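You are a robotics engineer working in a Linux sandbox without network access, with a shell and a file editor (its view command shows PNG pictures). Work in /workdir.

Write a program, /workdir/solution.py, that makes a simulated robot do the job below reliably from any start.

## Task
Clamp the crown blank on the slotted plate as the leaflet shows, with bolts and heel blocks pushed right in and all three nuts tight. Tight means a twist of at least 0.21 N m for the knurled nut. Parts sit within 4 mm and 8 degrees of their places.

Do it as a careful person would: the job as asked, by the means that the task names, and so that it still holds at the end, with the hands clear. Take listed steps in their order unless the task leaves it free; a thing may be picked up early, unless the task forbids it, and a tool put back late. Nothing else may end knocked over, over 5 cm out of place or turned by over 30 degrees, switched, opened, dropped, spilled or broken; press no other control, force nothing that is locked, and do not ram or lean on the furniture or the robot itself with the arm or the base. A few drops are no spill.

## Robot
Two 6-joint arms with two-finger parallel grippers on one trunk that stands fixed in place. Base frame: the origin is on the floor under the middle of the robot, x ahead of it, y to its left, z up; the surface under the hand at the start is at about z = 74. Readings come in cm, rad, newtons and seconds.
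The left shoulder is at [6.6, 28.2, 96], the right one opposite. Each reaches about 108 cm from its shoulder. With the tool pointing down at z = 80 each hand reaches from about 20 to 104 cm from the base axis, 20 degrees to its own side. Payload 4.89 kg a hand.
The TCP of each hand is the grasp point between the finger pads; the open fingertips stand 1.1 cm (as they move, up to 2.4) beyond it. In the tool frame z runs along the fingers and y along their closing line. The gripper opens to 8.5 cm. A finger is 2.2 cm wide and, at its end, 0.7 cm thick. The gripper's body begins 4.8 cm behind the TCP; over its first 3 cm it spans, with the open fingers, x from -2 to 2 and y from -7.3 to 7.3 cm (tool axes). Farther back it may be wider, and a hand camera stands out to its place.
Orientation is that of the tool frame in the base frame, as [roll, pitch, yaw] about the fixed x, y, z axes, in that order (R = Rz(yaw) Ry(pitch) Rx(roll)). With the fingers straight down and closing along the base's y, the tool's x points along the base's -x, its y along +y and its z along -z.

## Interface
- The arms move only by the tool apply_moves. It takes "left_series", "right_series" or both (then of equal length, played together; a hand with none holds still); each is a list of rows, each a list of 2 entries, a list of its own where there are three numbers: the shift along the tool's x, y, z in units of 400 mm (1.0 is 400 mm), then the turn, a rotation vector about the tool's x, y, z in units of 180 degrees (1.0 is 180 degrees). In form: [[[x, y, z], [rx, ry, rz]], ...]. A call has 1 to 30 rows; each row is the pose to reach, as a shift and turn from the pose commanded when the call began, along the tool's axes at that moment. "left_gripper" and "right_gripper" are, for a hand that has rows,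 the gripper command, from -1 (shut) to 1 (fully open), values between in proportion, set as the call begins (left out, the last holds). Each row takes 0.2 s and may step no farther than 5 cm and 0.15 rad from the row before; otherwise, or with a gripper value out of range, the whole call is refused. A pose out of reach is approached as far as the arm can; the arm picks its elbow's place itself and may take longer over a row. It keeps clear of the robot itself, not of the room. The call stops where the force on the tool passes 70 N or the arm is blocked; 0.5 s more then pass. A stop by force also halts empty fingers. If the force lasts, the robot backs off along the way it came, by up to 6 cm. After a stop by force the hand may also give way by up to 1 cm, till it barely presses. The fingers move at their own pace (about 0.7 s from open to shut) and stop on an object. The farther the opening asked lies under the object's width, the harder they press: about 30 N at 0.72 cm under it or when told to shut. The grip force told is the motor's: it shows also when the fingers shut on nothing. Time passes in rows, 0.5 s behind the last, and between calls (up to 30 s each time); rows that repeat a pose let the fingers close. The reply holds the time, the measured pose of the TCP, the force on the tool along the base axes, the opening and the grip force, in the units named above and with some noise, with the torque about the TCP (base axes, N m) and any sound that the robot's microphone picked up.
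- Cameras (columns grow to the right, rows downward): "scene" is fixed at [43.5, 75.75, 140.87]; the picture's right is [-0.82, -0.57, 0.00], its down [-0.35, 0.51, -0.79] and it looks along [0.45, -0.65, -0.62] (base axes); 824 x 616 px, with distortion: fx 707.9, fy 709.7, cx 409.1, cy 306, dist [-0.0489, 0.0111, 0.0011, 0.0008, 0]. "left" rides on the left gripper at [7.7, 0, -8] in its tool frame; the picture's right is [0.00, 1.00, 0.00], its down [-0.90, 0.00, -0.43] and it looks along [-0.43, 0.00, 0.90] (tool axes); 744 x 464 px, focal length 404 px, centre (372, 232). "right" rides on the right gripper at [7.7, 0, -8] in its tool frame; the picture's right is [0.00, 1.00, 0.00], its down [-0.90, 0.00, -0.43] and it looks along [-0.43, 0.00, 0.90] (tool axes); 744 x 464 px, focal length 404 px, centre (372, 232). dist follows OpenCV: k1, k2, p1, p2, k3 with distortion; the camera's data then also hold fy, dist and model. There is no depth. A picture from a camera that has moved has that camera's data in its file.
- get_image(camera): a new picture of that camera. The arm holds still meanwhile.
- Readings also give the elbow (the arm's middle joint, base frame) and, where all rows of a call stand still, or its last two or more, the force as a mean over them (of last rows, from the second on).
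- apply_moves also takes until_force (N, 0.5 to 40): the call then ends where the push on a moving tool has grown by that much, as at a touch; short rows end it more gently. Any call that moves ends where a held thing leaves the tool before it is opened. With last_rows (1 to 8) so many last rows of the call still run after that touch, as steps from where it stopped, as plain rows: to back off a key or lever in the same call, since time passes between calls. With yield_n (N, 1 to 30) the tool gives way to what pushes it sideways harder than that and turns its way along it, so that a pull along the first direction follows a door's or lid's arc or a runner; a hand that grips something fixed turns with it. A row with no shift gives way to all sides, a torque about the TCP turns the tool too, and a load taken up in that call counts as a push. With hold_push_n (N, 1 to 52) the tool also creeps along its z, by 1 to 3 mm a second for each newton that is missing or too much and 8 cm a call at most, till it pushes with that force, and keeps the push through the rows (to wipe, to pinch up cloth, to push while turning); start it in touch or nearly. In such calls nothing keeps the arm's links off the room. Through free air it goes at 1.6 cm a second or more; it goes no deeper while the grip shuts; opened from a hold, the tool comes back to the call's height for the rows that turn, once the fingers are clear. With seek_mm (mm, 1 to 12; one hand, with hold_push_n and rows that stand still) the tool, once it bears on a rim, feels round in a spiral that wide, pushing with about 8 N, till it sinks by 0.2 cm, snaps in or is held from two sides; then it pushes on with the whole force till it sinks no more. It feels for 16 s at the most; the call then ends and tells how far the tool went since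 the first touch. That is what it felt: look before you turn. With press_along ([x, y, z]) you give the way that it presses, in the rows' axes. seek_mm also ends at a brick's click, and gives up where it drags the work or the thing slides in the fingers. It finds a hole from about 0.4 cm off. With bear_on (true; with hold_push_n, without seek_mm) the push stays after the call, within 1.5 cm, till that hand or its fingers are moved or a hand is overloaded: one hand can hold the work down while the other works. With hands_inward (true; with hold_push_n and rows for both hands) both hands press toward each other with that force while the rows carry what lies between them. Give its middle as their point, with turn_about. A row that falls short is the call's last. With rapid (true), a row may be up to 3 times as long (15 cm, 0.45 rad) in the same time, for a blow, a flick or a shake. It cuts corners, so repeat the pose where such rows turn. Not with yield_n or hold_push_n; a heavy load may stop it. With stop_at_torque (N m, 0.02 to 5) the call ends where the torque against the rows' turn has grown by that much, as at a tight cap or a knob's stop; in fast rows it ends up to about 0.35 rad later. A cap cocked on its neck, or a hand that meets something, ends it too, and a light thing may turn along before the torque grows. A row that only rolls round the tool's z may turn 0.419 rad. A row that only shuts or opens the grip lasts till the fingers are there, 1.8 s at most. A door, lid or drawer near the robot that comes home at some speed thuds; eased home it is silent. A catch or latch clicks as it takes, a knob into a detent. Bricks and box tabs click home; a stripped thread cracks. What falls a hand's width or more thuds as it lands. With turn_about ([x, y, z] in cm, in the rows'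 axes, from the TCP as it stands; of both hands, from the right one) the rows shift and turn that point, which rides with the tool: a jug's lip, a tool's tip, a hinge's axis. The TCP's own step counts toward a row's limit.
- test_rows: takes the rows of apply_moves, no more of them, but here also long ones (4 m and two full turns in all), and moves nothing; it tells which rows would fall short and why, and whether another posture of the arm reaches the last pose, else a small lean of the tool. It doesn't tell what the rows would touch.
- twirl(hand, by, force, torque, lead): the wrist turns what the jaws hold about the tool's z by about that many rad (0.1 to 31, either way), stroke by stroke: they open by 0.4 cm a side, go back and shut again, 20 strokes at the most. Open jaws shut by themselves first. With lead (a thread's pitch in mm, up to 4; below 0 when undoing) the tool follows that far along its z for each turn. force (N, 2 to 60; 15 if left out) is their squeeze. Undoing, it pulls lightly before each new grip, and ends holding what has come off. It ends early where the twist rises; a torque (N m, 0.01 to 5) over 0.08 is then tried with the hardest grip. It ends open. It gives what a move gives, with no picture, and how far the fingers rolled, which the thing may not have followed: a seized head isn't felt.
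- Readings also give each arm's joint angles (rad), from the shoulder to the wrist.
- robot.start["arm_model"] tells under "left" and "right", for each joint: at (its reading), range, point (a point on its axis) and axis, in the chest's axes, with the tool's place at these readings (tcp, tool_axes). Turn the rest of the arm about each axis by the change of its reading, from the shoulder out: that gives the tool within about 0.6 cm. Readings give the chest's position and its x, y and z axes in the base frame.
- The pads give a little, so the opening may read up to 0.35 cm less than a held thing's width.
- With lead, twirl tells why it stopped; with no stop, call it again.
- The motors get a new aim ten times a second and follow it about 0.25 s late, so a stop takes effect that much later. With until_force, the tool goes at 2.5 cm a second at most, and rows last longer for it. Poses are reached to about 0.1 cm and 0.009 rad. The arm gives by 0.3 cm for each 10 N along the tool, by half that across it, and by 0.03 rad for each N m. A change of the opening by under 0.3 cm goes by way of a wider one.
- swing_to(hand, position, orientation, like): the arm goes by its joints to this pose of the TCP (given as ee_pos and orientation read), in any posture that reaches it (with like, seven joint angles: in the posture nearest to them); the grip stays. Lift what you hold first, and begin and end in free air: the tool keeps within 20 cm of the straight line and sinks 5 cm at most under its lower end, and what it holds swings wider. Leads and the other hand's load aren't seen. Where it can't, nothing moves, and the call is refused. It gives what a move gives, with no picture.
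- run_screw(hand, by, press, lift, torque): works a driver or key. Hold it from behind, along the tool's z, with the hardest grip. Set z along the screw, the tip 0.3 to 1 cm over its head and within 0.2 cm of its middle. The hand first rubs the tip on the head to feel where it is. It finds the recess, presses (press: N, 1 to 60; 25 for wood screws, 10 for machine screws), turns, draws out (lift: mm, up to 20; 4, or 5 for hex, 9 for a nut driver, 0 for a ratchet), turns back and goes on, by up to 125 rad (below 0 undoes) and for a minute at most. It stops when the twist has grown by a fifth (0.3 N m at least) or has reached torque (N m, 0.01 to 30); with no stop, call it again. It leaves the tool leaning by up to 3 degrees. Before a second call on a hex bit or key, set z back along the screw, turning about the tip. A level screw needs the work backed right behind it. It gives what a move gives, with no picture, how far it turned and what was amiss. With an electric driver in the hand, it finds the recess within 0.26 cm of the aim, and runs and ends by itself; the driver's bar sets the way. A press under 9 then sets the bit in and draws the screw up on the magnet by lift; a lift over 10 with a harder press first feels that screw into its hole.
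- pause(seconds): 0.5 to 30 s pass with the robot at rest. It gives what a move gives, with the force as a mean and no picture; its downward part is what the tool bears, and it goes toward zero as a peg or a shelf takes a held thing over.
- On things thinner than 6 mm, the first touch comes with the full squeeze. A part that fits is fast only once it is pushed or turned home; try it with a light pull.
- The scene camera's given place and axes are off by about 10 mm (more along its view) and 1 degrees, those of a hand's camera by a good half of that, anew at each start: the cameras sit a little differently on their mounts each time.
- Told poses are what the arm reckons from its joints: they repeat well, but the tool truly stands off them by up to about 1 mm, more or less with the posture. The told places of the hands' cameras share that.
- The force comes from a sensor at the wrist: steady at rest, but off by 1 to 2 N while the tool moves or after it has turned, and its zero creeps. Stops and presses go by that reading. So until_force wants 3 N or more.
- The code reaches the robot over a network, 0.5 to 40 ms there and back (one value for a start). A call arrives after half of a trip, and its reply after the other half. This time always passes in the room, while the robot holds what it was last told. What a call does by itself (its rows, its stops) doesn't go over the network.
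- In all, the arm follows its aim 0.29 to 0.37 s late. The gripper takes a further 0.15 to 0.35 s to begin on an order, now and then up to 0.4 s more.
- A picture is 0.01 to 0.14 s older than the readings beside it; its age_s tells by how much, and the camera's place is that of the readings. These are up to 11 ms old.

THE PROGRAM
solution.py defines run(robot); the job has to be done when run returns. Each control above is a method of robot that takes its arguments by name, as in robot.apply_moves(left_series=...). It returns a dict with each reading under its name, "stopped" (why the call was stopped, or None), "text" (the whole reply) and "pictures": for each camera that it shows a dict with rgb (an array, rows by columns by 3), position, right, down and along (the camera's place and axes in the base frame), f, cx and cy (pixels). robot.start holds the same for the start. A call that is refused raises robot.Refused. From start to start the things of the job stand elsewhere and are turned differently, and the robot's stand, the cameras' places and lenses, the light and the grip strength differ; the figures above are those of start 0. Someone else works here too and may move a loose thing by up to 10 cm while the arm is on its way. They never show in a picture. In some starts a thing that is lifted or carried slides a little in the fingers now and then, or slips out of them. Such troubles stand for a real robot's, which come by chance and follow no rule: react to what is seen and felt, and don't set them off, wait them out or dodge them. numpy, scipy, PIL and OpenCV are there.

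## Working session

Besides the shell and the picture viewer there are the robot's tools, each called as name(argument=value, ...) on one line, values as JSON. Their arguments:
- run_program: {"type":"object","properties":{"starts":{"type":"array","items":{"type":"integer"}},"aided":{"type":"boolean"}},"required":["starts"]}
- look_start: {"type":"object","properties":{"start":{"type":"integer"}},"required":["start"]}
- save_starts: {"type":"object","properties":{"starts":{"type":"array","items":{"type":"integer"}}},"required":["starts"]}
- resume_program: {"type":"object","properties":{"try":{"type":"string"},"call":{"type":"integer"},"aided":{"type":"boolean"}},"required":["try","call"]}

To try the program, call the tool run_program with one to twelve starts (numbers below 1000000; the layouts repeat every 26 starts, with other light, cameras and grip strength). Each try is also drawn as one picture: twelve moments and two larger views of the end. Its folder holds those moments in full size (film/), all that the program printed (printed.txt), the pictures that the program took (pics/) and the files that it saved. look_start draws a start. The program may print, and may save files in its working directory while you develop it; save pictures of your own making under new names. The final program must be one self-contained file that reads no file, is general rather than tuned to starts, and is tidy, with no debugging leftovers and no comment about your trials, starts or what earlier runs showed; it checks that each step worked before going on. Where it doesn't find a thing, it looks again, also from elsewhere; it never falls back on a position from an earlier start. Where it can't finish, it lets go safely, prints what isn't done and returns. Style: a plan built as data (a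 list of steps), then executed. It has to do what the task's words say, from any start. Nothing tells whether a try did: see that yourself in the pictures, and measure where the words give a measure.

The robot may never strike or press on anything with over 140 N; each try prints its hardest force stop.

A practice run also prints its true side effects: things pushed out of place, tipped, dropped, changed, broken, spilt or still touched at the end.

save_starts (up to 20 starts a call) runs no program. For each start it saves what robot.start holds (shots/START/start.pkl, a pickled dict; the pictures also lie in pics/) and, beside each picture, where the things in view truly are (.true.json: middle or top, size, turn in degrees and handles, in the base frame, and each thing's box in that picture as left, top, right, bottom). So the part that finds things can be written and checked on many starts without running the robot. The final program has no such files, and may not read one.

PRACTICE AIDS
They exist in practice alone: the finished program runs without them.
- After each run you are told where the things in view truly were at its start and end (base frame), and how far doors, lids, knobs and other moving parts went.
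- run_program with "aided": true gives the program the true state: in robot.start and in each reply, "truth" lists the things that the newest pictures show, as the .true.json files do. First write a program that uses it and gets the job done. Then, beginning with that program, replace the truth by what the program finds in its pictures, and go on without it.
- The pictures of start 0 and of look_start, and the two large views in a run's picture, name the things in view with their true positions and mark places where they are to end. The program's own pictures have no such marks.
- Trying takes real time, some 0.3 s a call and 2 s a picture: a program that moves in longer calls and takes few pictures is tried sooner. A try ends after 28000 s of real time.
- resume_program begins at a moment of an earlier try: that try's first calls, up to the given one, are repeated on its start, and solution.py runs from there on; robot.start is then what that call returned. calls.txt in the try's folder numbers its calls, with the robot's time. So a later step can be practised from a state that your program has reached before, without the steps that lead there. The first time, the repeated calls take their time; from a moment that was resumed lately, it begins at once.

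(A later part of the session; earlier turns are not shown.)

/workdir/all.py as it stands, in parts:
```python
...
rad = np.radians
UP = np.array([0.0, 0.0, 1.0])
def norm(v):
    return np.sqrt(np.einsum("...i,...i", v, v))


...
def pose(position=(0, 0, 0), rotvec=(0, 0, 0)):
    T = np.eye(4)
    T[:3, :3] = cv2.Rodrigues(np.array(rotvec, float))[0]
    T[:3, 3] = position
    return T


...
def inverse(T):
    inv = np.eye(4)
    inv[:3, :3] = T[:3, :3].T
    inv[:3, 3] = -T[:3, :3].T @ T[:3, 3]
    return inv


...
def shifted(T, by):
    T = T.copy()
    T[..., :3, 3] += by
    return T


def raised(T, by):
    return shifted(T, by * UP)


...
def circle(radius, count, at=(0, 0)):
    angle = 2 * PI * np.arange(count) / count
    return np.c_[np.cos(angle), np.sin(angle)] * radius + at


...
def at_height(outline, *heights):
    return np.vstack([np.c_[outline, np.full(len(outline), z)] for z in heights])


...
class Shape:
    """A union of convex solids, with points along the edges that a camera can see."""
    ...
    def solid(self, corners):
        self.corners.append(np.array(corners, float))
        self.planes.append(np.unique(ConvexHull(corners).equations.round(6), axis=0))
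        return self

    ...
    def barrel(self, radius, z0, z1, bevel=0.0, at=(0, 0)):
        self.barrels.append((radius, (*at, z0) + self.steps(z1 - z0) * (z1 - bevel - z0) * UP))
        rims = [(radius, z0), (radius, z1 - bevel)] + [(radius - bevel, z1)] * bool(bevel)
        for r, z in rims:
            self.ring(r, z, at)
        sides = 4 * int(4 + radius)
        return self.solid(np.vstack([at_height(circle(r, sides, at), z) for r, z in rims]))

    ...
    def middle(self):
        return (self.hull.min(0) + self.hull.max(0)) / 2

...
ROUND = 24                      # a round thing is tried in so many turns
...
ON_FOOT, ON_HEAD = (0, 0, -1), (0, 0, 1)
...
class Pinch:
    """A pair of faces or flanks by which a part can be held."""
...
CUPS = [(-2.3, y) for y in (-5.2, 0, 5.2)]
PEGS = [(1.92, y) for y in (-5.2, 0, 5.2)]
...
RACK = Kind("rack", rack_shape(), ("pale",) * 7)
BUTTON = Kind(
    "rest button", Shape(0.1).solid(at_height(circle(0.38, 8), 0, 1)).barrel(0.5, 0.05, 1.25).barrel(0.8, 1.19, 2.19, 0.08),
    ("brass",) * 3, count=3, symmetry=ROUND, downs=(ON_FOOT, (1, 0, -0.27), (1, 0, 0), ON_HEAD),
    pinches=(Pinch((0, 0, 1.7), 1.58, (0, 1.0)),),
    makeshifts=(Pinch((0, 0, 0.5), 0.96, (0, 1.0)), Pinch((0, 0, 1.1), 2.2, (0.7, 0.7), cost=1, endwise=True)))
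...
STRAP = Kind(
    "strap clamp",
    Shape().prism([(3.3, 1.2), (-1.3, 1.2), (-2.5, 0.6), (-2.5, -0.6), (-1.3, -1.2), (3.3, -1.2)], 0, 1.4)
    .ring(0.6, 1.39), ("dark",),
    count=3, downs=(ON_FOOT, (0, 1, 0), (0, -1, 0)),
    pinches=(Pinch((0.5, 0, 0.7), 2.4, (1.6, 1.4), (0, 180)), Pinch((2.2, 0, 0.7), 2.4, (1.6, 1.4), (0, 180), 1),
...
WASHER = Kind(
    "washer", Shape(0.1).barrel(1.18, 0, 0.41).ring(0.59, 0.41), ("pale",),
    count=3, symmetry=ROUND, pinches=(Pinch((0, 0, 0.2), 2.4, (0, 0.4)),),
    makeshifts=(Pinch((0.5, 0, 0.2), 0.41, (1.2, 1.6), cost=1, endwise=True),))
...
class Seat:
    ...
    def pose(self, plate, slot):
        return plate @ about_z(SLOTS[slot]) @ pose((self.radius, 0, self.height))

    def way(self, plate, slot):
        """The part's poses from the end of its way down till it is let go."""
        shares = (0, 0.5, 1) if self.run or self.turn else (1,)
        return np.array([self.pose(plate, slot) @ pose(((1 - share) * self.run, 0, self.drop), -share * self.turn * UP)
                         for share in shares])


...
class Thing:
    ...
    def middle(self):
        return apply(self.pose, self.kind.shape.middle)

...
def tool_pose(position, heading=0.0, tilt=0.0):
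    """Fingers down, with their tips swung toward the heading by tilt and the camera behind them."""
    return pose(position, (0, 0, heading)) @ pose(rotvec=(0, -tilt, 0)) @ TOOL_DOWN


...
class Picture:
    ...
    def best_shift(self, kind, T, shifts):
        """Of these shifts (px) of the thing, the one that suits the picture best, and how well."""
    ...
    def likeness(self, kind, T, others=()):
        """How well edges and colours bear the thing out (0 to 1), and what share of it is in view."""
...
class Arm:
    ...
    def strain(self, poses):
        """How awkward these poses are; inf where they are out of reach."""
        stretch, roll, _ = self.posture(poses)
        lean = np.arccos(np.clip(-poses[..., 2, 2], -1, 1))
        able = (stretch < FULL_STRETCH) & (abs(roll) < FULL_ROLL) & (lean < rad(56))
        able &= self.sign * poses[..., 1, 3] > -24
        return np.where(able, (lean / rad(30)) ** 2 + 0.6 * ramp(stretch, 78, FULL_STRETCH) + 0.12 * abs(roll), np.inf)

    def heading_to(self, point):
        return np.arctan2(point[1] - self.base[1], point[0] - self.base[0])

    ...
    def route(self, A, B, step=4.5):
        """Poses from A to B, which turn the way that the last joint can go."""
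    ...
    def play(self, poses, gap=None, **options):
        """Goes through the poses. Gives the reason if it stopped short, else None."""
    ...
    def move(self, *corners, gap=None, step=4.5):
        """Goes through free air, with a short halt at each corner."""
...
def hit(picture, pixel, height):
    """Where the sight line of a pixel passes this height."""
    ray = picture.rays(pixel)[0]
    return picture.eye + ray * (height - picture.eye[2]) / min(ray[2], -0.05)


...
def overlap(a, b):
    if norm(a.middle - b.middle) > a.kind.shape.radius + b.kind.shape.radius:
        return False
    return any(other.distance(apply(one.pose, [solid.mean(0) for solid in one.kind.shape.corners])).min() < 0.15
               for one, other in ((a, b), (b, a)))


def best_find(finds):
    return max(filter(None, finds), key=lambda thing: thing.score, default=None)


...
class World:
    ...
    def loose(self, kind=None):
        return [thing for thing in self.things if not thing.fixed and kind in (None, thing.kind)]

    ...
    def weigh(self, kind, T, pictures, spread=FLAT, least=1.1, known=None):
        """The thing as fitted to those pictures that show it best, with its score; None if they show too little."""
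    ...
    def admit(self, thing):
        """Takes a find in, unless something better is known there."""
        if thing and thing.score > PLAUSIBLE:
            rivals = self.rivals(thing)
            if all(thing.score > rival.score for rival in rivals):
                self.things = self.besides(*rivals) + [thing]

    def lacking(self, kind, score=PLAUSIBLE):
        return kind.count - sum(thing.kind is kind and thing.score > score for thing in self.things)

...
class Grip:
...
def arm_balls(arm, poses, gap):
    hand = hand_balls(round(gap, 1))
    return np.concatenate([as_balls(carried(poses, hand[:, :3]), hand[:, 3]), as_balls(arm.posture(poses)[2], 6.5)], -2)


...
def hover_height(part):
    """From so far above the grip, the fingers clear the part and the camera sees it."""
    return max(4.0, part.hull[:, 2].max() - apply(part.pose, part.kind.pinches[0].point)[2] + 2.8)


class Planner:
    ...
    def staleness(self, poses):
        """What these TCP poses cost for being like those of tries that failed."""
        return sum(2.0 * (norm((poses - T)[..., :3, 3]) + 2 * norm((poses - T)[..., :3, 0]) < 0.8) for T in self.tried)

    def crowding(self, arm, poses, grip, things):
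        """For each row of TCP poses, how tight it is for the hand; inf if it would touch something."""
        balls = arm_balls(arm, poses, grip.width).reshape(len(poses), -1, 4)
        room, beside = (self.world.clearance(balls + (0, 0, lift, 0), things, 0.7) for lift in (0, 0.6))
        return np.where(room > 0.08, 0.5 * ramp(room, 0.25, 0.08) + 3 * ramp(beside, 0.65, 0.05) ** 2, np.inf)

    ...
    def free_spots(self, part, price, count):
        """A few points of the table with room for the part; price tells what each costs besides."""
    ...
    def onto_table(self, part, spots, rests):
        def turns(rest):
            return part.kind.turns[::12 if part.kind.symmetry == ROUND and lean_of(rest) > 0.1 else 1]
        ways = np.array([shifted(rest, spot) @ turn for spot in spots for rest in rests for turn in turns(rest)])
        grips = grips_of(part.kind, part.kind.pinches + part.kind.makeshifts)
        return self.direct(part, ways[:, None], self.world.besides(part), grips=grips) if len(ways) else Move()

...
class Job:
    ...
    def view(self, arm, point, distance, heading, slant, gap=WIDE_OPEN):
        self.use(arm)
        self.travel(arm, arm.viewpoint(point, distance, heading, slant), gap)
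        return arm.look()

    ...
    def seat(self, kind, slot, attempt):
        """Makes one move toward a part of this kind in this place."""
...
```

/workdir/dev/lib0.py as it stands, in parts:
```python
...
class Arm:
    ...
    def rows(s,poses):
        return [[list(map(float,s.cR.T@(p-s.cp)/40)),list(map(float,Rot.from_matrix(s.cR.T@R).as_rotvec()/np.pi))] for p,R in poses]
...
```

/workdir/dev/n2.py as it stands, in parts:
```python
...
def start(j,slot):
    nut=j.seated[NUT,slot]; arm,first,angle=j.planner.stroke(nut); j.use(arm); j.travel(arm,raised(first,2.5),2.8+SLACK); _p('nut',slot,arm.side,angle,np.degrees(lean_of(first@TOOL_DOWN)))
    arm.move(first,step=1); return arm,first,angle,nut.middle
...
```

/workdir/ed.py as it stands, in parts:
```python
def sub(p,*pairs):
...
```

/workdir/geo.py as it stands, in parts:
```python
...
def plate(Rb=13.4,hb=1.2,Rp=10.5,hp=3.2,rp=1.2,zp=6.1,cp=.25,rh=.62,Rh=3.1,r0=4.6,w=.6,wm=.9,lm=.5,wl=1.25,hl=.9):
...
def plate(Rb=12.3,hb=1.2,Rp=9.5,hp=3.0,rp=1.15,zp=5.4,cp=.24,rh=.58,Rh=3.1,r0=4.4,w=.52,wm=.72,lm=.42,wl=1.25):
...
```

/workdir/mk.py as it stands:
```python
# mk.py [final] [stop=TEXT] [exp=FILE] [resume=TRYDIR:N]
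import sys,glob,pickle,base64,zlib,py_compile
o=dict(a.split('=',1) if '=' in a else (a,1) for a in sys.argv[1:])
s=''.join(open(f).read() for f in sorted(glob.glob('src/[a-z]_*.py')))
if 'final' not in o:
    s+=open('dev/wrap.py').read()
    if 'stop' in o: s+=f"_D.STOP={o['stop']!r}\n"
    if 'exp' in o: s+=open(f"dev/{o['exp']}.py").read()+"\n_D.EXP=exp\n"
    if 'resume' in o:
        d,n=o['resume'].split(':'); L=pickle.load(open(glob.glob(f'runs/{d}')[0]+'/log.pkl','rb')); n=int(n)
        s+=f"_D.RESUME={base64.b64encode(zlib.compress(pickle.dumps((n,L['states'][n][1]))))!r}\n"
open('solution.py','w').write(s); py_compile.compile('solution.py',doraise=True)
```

```bash
cd /workdir && awk 'length>120{print FILENAME":"FNR": "length": "$0}' src/*.py; cat ed.py; python3 -m pyflakes --version 2>&1 | head -1
```

```text
src/c_catalogue.py:103: 124:     "rest button", Shape(0.1).solid(at_height(circle(0.38, 8), 0, 1)).barrel(0.5, 0.05, 1.25).barrel(0.8, 1.19, 2.19, 0.08),
src/c_catalogue.py:111: 124:     makeshifts=(Pinch((3.4, 0, 0.77), 1.53, (1.4, 2.0), cost=2, endwise=True), Pinch((0, 0, 0.77), 8.36, (0, 1.5), cost=3)))
src/d_vision.py:186: 122:         step = np.linalg.solve(rows.T * trust @ rows + np.diag(stiffness), rows.T @ (trust * offsets) - stiffness * moved)
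src/e_arm.py:44: 121:         heading = np.arctan2(out[..., 1], out[..., 0]) + self.sign * np.arcsin(13.4 / np.maximum(norm(out[..., :2]), 14))
src/f_world.py:120: 122:         return [other for other in self.loose() if (other.kind is RACK) == (thing.kind is RACK) and overlap(thing, other)]
src/f_world.py:144: 137:         board = [(x, y, 0.65 + 1.73 * x) for x, y in [*product((0.2, 0.8), along), *product((0.8, 2, 3, 4), (-20.6, -19.5, 19.5, 20.6))]]
src/f_world.py:171: 122:         mask = cv2.morphologyEx(cv2.morphologyEx(mask, cv2.MORPH_OPEN, np.ones((3, 3))), cv2.MORPH_CLOSE, np.ones((7, 7)))
src/f_world.py:204: 128:                 shift, merit = picture.best_shift(kind, shifted(rest, hit(picture, pixel, height + middle[2]) - middle), shifts)
src/f_world.py:229: 121:         """Finds the thing within about a cm of where it should be and notes its pose. False if it is seen to be gone."""
src/f_world.py:285: 128:         for rack, (kind, places) in product(self.loose(RACK), ((WASHER, at_height(PEGS, 1.8)), (BUTTON, at_height(CUPS, 1.1)))):
src/f_world.py:294: 132:                 places = product(np.arange(0, seat.run + 0.1, 0.5), [0], np.arange(0, seat.entry - 0.3, 0.8) if seat.entry else [0])
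src/f_world.py:296: 122:                 self.admit(best_find(self.weigh(kind, seat.pose(self.plate.pose, slot) @ pose(place, turn * UP), pictures)
src/g_planning.py:4: 124: BITES = list(product((0, 0.3, -0.3, 0.6, -0.6), (0, 0.1, 0.35, 0.6, 0.9)))  # pinch point from the pad's middle line and tip
src/g_planning.py:106: 122:             strains = [(np.maximum(arm.strain(poses), arm.strain(raised(poses, lift))) + 4 * abs(poses[..., 2, 1])).max(2)
src/g_planning.py:174: 121:         """A move that lays the part down as it lies, but where the hands have most play and with its top toward them."""
src/g_planning.py:180: 127:         return self.onto_table(part, (spot for spot in self.free_spots(part, price, 3) if norm(spot - part.middle) > 5), rests)
src/g_planning.py:188: 121:         """Moves that wipe the part to where it can be gripped, with the fingertips behind it or, if it is low, on it."""
src/g_planning.py:190: 126:         hands = np.array([tool_pose((0, 0, 0), *rad(angles)) for angles in product(range(0, 360, 15), (0, 12, -12, 24, -24))])
src/g_planning.py:204: 127:                 costs = arm.strain(raised(tools, hover_height(part))).max(1) + self.crowding(arm, tools, Grip(None, 0), things)
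src/g_planning.py:219: 126:             needed.append(arm_balls(move.arm, np.r_[[move.start], move.way] @ move.grip.tool, move.grip.width).reshape(-1, 4))
src/g_planning.py:241: 126:                     return replace(move, part=part, start=part.pose @ inverse(way[0]) @ move.way[0], final=True, captive=True)
src/h_job.py:66: 123:         return [self.view(arm, (x - shift, (y + shift) * arm.sign, self.world.table), distance - abs(shift), 0, rad(slant))
src/h_job.py:70: 123:         return [self.view(arm, point, distance + farther, arm.heading_to(point) + rad(heading) * arm.sign, rad(slant), gap)
src/h_job.py:103: 124:         """Seeks missing parts in close pictures of this place, the quick ways first. Tells whether none is missing then."""
src/h_job.py:161: 128:             arm.play([start] * 8 + arm.route(start, shifted(start, shift), 0.2), hold_push_n=5, press_along=list(-start[2, :3]))
src/h_job.py:194: 125:             return replace(seen, score=picture.likeness(kind, seen.pose)[0] - min(1.5 * aside ** 2, 0.15) + 0.08 * (not tip))
def sub(p,*pairs):
    import glob
    p=glob.glob(f'/workdir/src/{p}_*.py')[0] if len(p)==1 else p
    s=open(p).read()
    for a,b in zip(pairs[::2],pairs[1::2]):
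        if isinstance(a,tuple):
            assert s.count(a[0])==1,(s.count(a[0]),a[0]); i=s.index(a[0]); j=s.index(a[1],i+1) if a[1] else len(s); s=s[:i]+b+s[j:]
        else:
            assert s.count(a)==1,(s.count(a),a); s=s.replace(a,b)
    open(p,'w').write(s)
python3.13: No module named pyflakes
```

```bash
cd /workdir && cp -r src keep/src_024 && cat > /tmp/e.py <<'EOF'
from ed import sub
sub('c',
'''    "rest button", Shape(0.1).solid(at_height(circle(0.38, 8), 0, 1)).barrel(0.5, 0.05, 1.25).barrel(0.8, 1.19, 2.19, 0.08),
''','''    "rest button",
    Shape(0.1).solid(at_height(circle(0.38, 8), 0, 1)).barrel(0.5, 0.05, 1.25).barrel(0.8, 1.19, 2.19, 0.08),
''',
'''    makeshifts=(Pinch((3.4, 0, 0.77), 1.53, (1.4, 2.0), cost=2, endwise=True), Pinch((0, 0, 0.77), 8.36, (0, 1.5), cost=3)))
''','''    makeshifts=(Pinch((3.4, 0, 0.77), 1.53, (1.4, 2.0), cost=2, endwise=True),
                Pinch((0, 0, 0.77), 8.36, (0, 1.5), cost=3)))
''',
'''    ("pale",) * 2, symmetry=ROUND, downs=(ON_FOOT, (1, 0, -1.5), (1, 0, 0.73), ON_HEAD),
''','''    ("pale",) * 2, symmetry=ROUND,
    downs=(ON_FOOT, (1, 0, -1.5), (1, 0, 0.73), ON_HEAD),       # let go in the second pose, it rocks onto its foot
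''')
sub('d',
'''        step = np.linalg.solve(rows.T * trust @ rows + np.diag(stiffness), rows.T @ (trust * offsets) - stiffness * moved)
''','''        step = np.linalg.solve(rows.T * trust @ rows + np.diag(stiffness),
                               rows.T @ (trust * offsets) - stiffness * moved)
''')
sub('e',
'''        heading = np.arctan2(out[..., 1], out[..., 0]) + self.sign * np.arcsin(13.4 / np.maximum(norm(out[..., :2]), 14))
''','''        crank = np.arcsin(13.4 / np.maximum(norm(out[..., :2]), 14))
        heading = np.arctan2(out[..., 1], out[..., 0]) + self.sign * crank
''')
sub('f',
'''        return [other for other in self.loose() if (other.kind is RACK) == (thing.kind is RACK) and overlap(thing, other)]
''','''        return [other for other in self.loose()
                if (other.kind is RACK) == (thing.kind is RACK) and overlap(thing, other)]
''',
'''        board = [(x, y, 0.65 + 1.73 * x) for x, y in [*product((0.2, 0.8), along), *product((0.8, 2, 3, 4), (-20.6, -19.5, 19.5, 20.6))]]
''','''        margins = [*product((0.2, 0.8), along), *product((0.8, 2, 3, 4), (-20.6, -19.5, 19.5, 20.6))]
        board = [(x, y, 0.65 + 1.73 * x) for x, y in margins]
''',
'''        mask = cv2.morphologyEx(cv2.morphologyEx(mask, cv2.MORPH_OPEN, np.ones((3, 3))), cv2.MORPH_CLOSE, np.ones((7, 7)))
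''','''        mask = cv2.morphologyEx(mask, cv2.MORPH_OPEN, np.ones((3, 3)))
        mask = cv2.morphologyEx(mask, cv2.MORPH_CLOSE, np.ones((7, 7)))
''',
'''                shift, merit = picture.best_shift(kind, shifted(rest, hit(picture, pixel, height + middle[2]) - middle), shifts)
''','''                centred = shifted(rest, hit(picture, pixel, height + middle[2]) - middle)
                shift, merit = picture.best_shift(kind, centred, shifts)
''',
'''"""Finds the thing within about a cm of where it should be and notes its pose. False if it is seen to be gone."""''',
'''"""Finds the thing within a cm of where it should be and notes its pose. False if it is seen to be gone."""''',
'''        for rack, (kind, places) in product(self.loose(RACK), ((WASHER, at_height(PEGS, 1.8)), (BUTTON, at_height(CUPS, 1.1)))):
''','''        contents = (WASHER, at_height(PEGS, 1.8)), (BUTTON, at_height(CUPS, 1.1))
        for rack, (kind, places) in product(self.loose(RACK), contents):
''',
('''        for slot in slots:
            if self.lacking(kind) > 0:''','''    def take_stock'''),
'''        heights = np.arange(0, seat.entry - 0.3, 0.8) if seat.entry else [0]
        places = product(np.arange(0, seat.run + 0.1, 0.5), [0], heights)
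        turns = np.arange(-1.2, 1.3, 0.3) if kind is STRAP else [0]
        offsets = np.array([pose(place, turn * UP) for place, turn in product(places, turns)])
        for slot in slots:
            if self.lacking(kind) > 0:
                self.admit(best_find(self.weigh(kind, T, pictures) for T in seat.pose(self.plate.pose, slot) @ offsets))

''')
sub('g',
'''BITES = list(product((0, 0.3, -0.3, 0.6, -0.6), (0, 0.1, 0.35, 0.6, 0.9)))  # pinch point from the pad's middle line and tip
''','''BITES = list(product((0, 0.3, -0.3, 0.6, -0.6), (0, 0.1, 0.35, 0.6, 0.9)))  # from the pad's middle line and its tip
''',
'''            strains = [(np.maximum(arm.strain(poses), arm.strain(raised(poses, lift))) + 4 * abs(poses[..., 2, 1])).max(2)
                       for poses, lift in zip(tools, (hover_height(part), entry + kind.sag + 1))]
''','''            strains = [np.maximum(arm.strain(poses), arm.strain(raised(poses, lift))) + 4 * abs(poses[..., 2, 1])
                       for poses, lift in zip(tools, (hover_height(part), entry + kind.sag + 1))]
            strains = [strain.max(2) for strain in strains]
''',
'''"""A move that lays the part down as it lies, but where the hands have most play and with its top toward them."""''',
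'''"""A move that lays the part down as it lies, but where the hand has most play, with its top toward it."""''',
'''        return self.onto_table(part, (spot for spot in self.free_spots(part, price, 3) if norm(spot - part.middle) > 5), rests)
''','''        spots = [spot for spot in self.free_spots(part, price, 3) if norm(spot - part.middle) > 5]
        return self.onto_table(part, spots, rests)
''',
'''"""Moves that wipe the part to where it can be gripped, with the fingertips behind it or, if it is low, on it."""''',
'''"""Moves that wipe the part to where it can be gripped, with the fingertips behind it or on a low one."""''',
'''        hands = np.array([tool_pose((0, 0, 0), *rad(angles)) for angles in product(range(0, 360, 15), (0, 12, -12, 24, -24))])
''','''        hands = np.array([tool_pose((0, 0, 0), rad(heading), rad(tilt))
                          for heading, tilt in product(range(0, 360, 15), (0, 12, -12, 24, -24))])
''',
'''                costs = arm.strain(raised(tools, hover_height(part))).max(1) + self.crowding(arm, tools, Grip(None, 0), things)
                costs += self.staleness(starts)
''','''                costs = arm.strain(raised(tools, hover_height(part))).max(1) + self.staleness(starts)
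                costs += self.crowding(arm, tools, Grip(None, 0), things)
''',
'''            needed.append(arm_balls(move.arm, np.r_[[move.start], move.way] @ move.grip.tool, move.grip.width).reshape(-1, 4))
''','''            tools = np.r_[[move.start], move.way] @ move.grip.tool
            needed.append(arm_balls(move.arm, tools, move.grip.width).reshape(-1, 4))
''',
'''                    return replace(move, part=part, start=part.pose @ inverse(way[0]) @ move.way[0], final=True, captive=True)
''','''                    start = part.pose @ inverse(way[0]) @ move.way[0]
                    return replace(move, part=part, start=start, final=True, captive=True)
''')
sub('h',
'''        return [self.view(arm, (x - shift, (y + shift) * arm.sign, self.world.table), distance - abs(shift), 0, rad(slant))
                for x, y, distance, slant in views]
''','''        height = self.world.table
        return [self.view(arm, (x - shift, (y + shift) * arm.sign, height), distance - abs(shift), 0, rad(slant))
                for x, y, distance, slant in views]
''',
'''        return [self.view(arm, point, distance + farther, arm.heading_to(point) + rad(heading) * arm.sign, rad(slant), gap)
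''','''        ahead = arm.heading_to(point)
        return [self.view(arm, point, distance + farther, ahead + rad(heading) * arm.sign, rad(slant), gap)
''',
'''"""Seeks missing parts in close pictures of this place, the quick ways first. Tells whether none is missing then."""''',
'''"""Seeks missing parts in close pictures of this place, the quick ways first. Tells whether all are found."""''',
'''            arm.play([start] * 8 + arm.route(start, shifted(start, shift), 0.2), hold_push_n=5, press_along=list(-start[2, :3]))
''','''            poses = [start] * 8 + arm.route(start, shifted(start, shift), 0.2)
            arm.play(poses, hold_push_n=5, press_along=list(-start[2, :3]))
''',
'''            aside = norm((seen.middle - due.middle)[:2])
            return replace(seen, score=picture.likeness(kind, seen.pose)[0] - min(1.5 * aside ** 2, 0.15) + 0.08 * (not tip))
''','''            doubt = min(1.5 * norm((seen.middle - due.middle)[:2]) ** 2, 0.15) - 0.08 * (not tip)
            return replace(seen, score=picture.likeness(kind, seen.pose)[0] - doubt)
''')
EOF
PYTHONPATH=. python3 /tmp/e.py && awk 'length>120{print FILENAME":"FNR": "length": "$0}' src/*.py; cat dev/wrap.py; python3 mk.py stop="run the" exp=drop
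```

```text
# ---- dev wrapper
import pickle as _pk, sys as _sys, traceback as _tb, time as _tm, base64 as _b64, zlib as _zl
np.set_printoptions(suppress=True,precision=2,linewidth=250)
_K={k.name:k for k in MOVABLE+(LEAFLET,PLATE)}
class _D: n=0; t=0; log=[]; states={}; job=None; truth=[]; rep=None; RESUME=None; EXP=None; STOP=None
def _p(*a): print(f'[{_D.n} {_D.t:.0f}]',*[('%.2f'%x if isinstance(x,(float,np.floating)) else x) for x in a],flush=True)
def _state(j):
    w=j.world
    return dict(arms=[(a.side,a.frame,a.mount,a.lag,a.table_tint) for a in j.arms],things=[(t.kind.name,t.pose,t.fixed,t.score) for t in w.things],table=w.table,spots=w.spots,
      seated={(k.name,s):w.things.index(t) for (k,s),t in j.seated.items() if t in w.things},active=j.planner.active and j.planner.active.side,load=j.load and (j.load.kind.name,j.load.pose),last=j.last_seen,twists=dict(j.twists),turned=dict(j.turned))
def _restore(j,s):
    w=j.world; A={a.side:a for a in j.arms}
    for side,*v in s['arms']: a=A[side]; a.frame,a.mount,a.lag,a.table_tint=v
    w.things=[Thing(_K[n],*v) for n,*v in s['things']]; w.table=s['table']; w.spots=s['spots']; w.plate=next((t for t in w.things if t.kind is PLATE),None)
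    j.seated={(_K[n],k):w.things[i] for (n,k),i in s['seated'].items()}; j.planner.active=A.get(s['active']); j.load=s['load'] and Thing(_K[s['load'][0]],s['load'][1]); j.last_seen=s['last']; j.twists.update(s['twists']); j.turned.update(s.get('turned',{}))
def _vs(t):
    c=[u for u in _D.truth or [] if u['name']=={'washer':'clamp washer'}.get(t.kind.name,t.kind.name)]
    if not c: return ''
    u=min(c,key=lambda u:norm(u['centre']-t.middle)); s='err%s'%(t.middle-u['centre'])
    if t.kind.symmetry<3: s+='/%.0f'%np.degrees(wrap(yaw_of(t.pose)-rad(u['yaw']),2*PI/t.kind.symmetry))
    return s+(' tilt%s'%u['tilt'] if u['tilt'] else '')
class _R:
    def __init__(s,r): s.r=r; s.start=r.start; s.Refused=r.Refused
    def __getattr__(s,name):
        def f(**k):
            _D.n+=1
            rep=getattr(s.r,name)(**k); _D.t=rep.get('time_s',_D.t)
            if name=='get_image':
                _D.truth=rep.get('truth'); a=[a for a in _D.job.arms if a.side==k['camera']]
                sh=dict(rep['pictures'][k['camera']]); del sh['rgb']
                _D.log.append(dict(n=_D.n,side=k['camera'],gap=a[0].gap if a else 0,shot=sh,truth=_D.truth,state=_state(_D.job),by=_sys._getframe(2).f_code.co_name))
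            else:
                _D.rep=rep
                if rep['stopped'] and 'asked' not in rep['stopped'] or 'out of reach' in rep['text'] or 'seek_mm' in k or any(x and not x.startswith(('left','right','time_s','chest','stop')) for x in rep['text'].split('\n')):
                    _p('  !',[x for x in k if x[-6:] not in('series','ripper')],'|'.join(x for x in rep['text'].split('\n') if not x.startswith(('left_','right_','time_s','chest')))[:300])
            return rep
        return f
def _hook(cls,name,after=None,before=None):
    f=getattr(cls,name)
    def g(*a,**k):
        b=before(*a,**k) if before else None; r=f(*a,**k)
        if after: after(r,b,*a,**k)
        return r
    setattr(cls,name,g)
def _desc(m):
    a=m.start@m.grip.tool; b=m.way[0]@m.grip.tool; t=lambda T:np.degrees(np.arctan2(-T[2,0],-T[2,2]))
    return '%s%s %s cost %.1f tilt(%d,%d) from %s to %s'%(m.part.kind.name,'' if m.final else '~' if m.wiped else '*',m.arm.side[0].upper(),m.cost,round(t(a)),round(t(b)),m.part.middle.round(1),m.way[-1][:3,3].round(1))
def _init(r,b,j,*a):
    _D.job=j
    if _D.RESUME: _D.n,s=_pk.loads(_zl.decompress(_b64.b64decode(_D.RESUME))); _restore(j,s)
_hook(Job,'__init__',_init)
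_hook(Planner,'next_move',lambda r,b,*a:_p(' plan',_desc(r),'%.0fs'%(_tm.process_time()-b)),lambda *a:_tm.process_time())
_hook(World,'confirm',lambda r,b,w,t,p,*a,**k:_p('  confirm',r,p.likeness(t.kind,t.pose,w.besides(t))[0],'d',t.middle-b,_vs(t)),lambda w,t,*a,**k:t.middle)
def _ih(r,b,j,p):
    t=Thing(j.load.kind,p.tool@j.load.pose); _p('  in_hand',r,p.likeness(t.kind,t.pose)[0],'d',j.load.middle-apply(b,t.kind.shape.middle),'ry',rotvec_of(j.load.pose@inverse(b))[1],_vs(t))
_hook(Job,'in_hand',_ih,lambda j,p:j.load.pose)
_hook(Arm,'feel',lambda r,b,a,T,*x,**k:_p('  feel',r,'e',(a.pose-T)[:3,3],'F',a.force,'hit' if _D.rep['stopped'] else ''))
_hook(World,'take_stock',lambda r,b,w,*a,**k:_p(' stock %.0fs'%(_tm.process_time()-b),{k.name:w.lacking(k) for k in MOVABLE if w.lacking(k)},['%s %s %.2f'%(t.kind.name,t.middle.round(1),t.score) for t in w.loose() if t.score<CERTAIN or lean_of(t.pose)>.1]),lambda *a,**k:_tm.process_time())
def _tn(r,b,a,angle,*x,**k):
    if angle>0: _p('stroke',a.side[0],angle,'done',-wrap(yaw_of(a.pose)-b[0]+angle/2)+angle/2,k.get('stop_at_torque',''),'hit' if r else '','tw',a.torque[2]-b[1],'sq',a.squeeze,'F',a.force,'tilt %.0f'%np.degrees(lean_of(a.pose@TOOL_DOWN)))
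_hook(Arm,'turn',_tn,lambda a,*x,**k:(yaw_of(a.pose),a.torque[2]))
_hook(Job,'tighten',lambda r,b,j,slot,*a:_p('twist',slot,j.twists[slot,a[0]]))
_hook(World,'weigh',lambda r,b,w,k,T,*a,**kw:_p('twist seen',k.name,r and (r.score.round(2),(r.pose-T)[:3,3],np.degrees(offset_between(k,T,r.pose)[1]).round(1))) if _sys._getframe(2).f_code.co_name=='inspect' else 0)
_attempt,_run=attempt,run
class _Stop(Exception): pass
def attempt(robot,text,*a):
    _p('==',text); _D.states[_D.n]=(text,_state(_D.job))
    if _D.STOP and _D.STOP in text: raise _Stop
    return _attempt(robot,text,*a)
def run(robot):
    o=_sys.stdout; _sys.stdout=open('out.txt','w'); R=_R(robot)
    try:
        try: _run(R)
        except _Stop:
            if _D.EXP: _D.EXP(_D.job,R)
    except Exception: _tb.print_exc(file=_sys.stdout); print('crash',file=o)
    _p('end'); _D.states[_D.n]=('end',_state(_D.job))
    _pk.dump(dict(start={k:v for k,v in robot.start.items() if k!='pictures'},log=_D.log,states=_D.states),open('log.pkl','wb')); _sys.stdout.flush()
_hook(World,'search_aslant',lambda r,b,w,kind,*a:b[1]>0 and _p(' aslant %.0fs'%(_tm.process_time()-b[0]),w.lacking(kind),['%s %d %.2f'%(t.middle.round(1),np.degrees(lean_of(t.pose)),t.score) for t in w.loose(kind) if t.score<CERTAIN or lean_of(t.pose)>.1]),lambda w,kind,*a:(_tm.process_time(),w.lacking(kind,CERTAIN)))
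```

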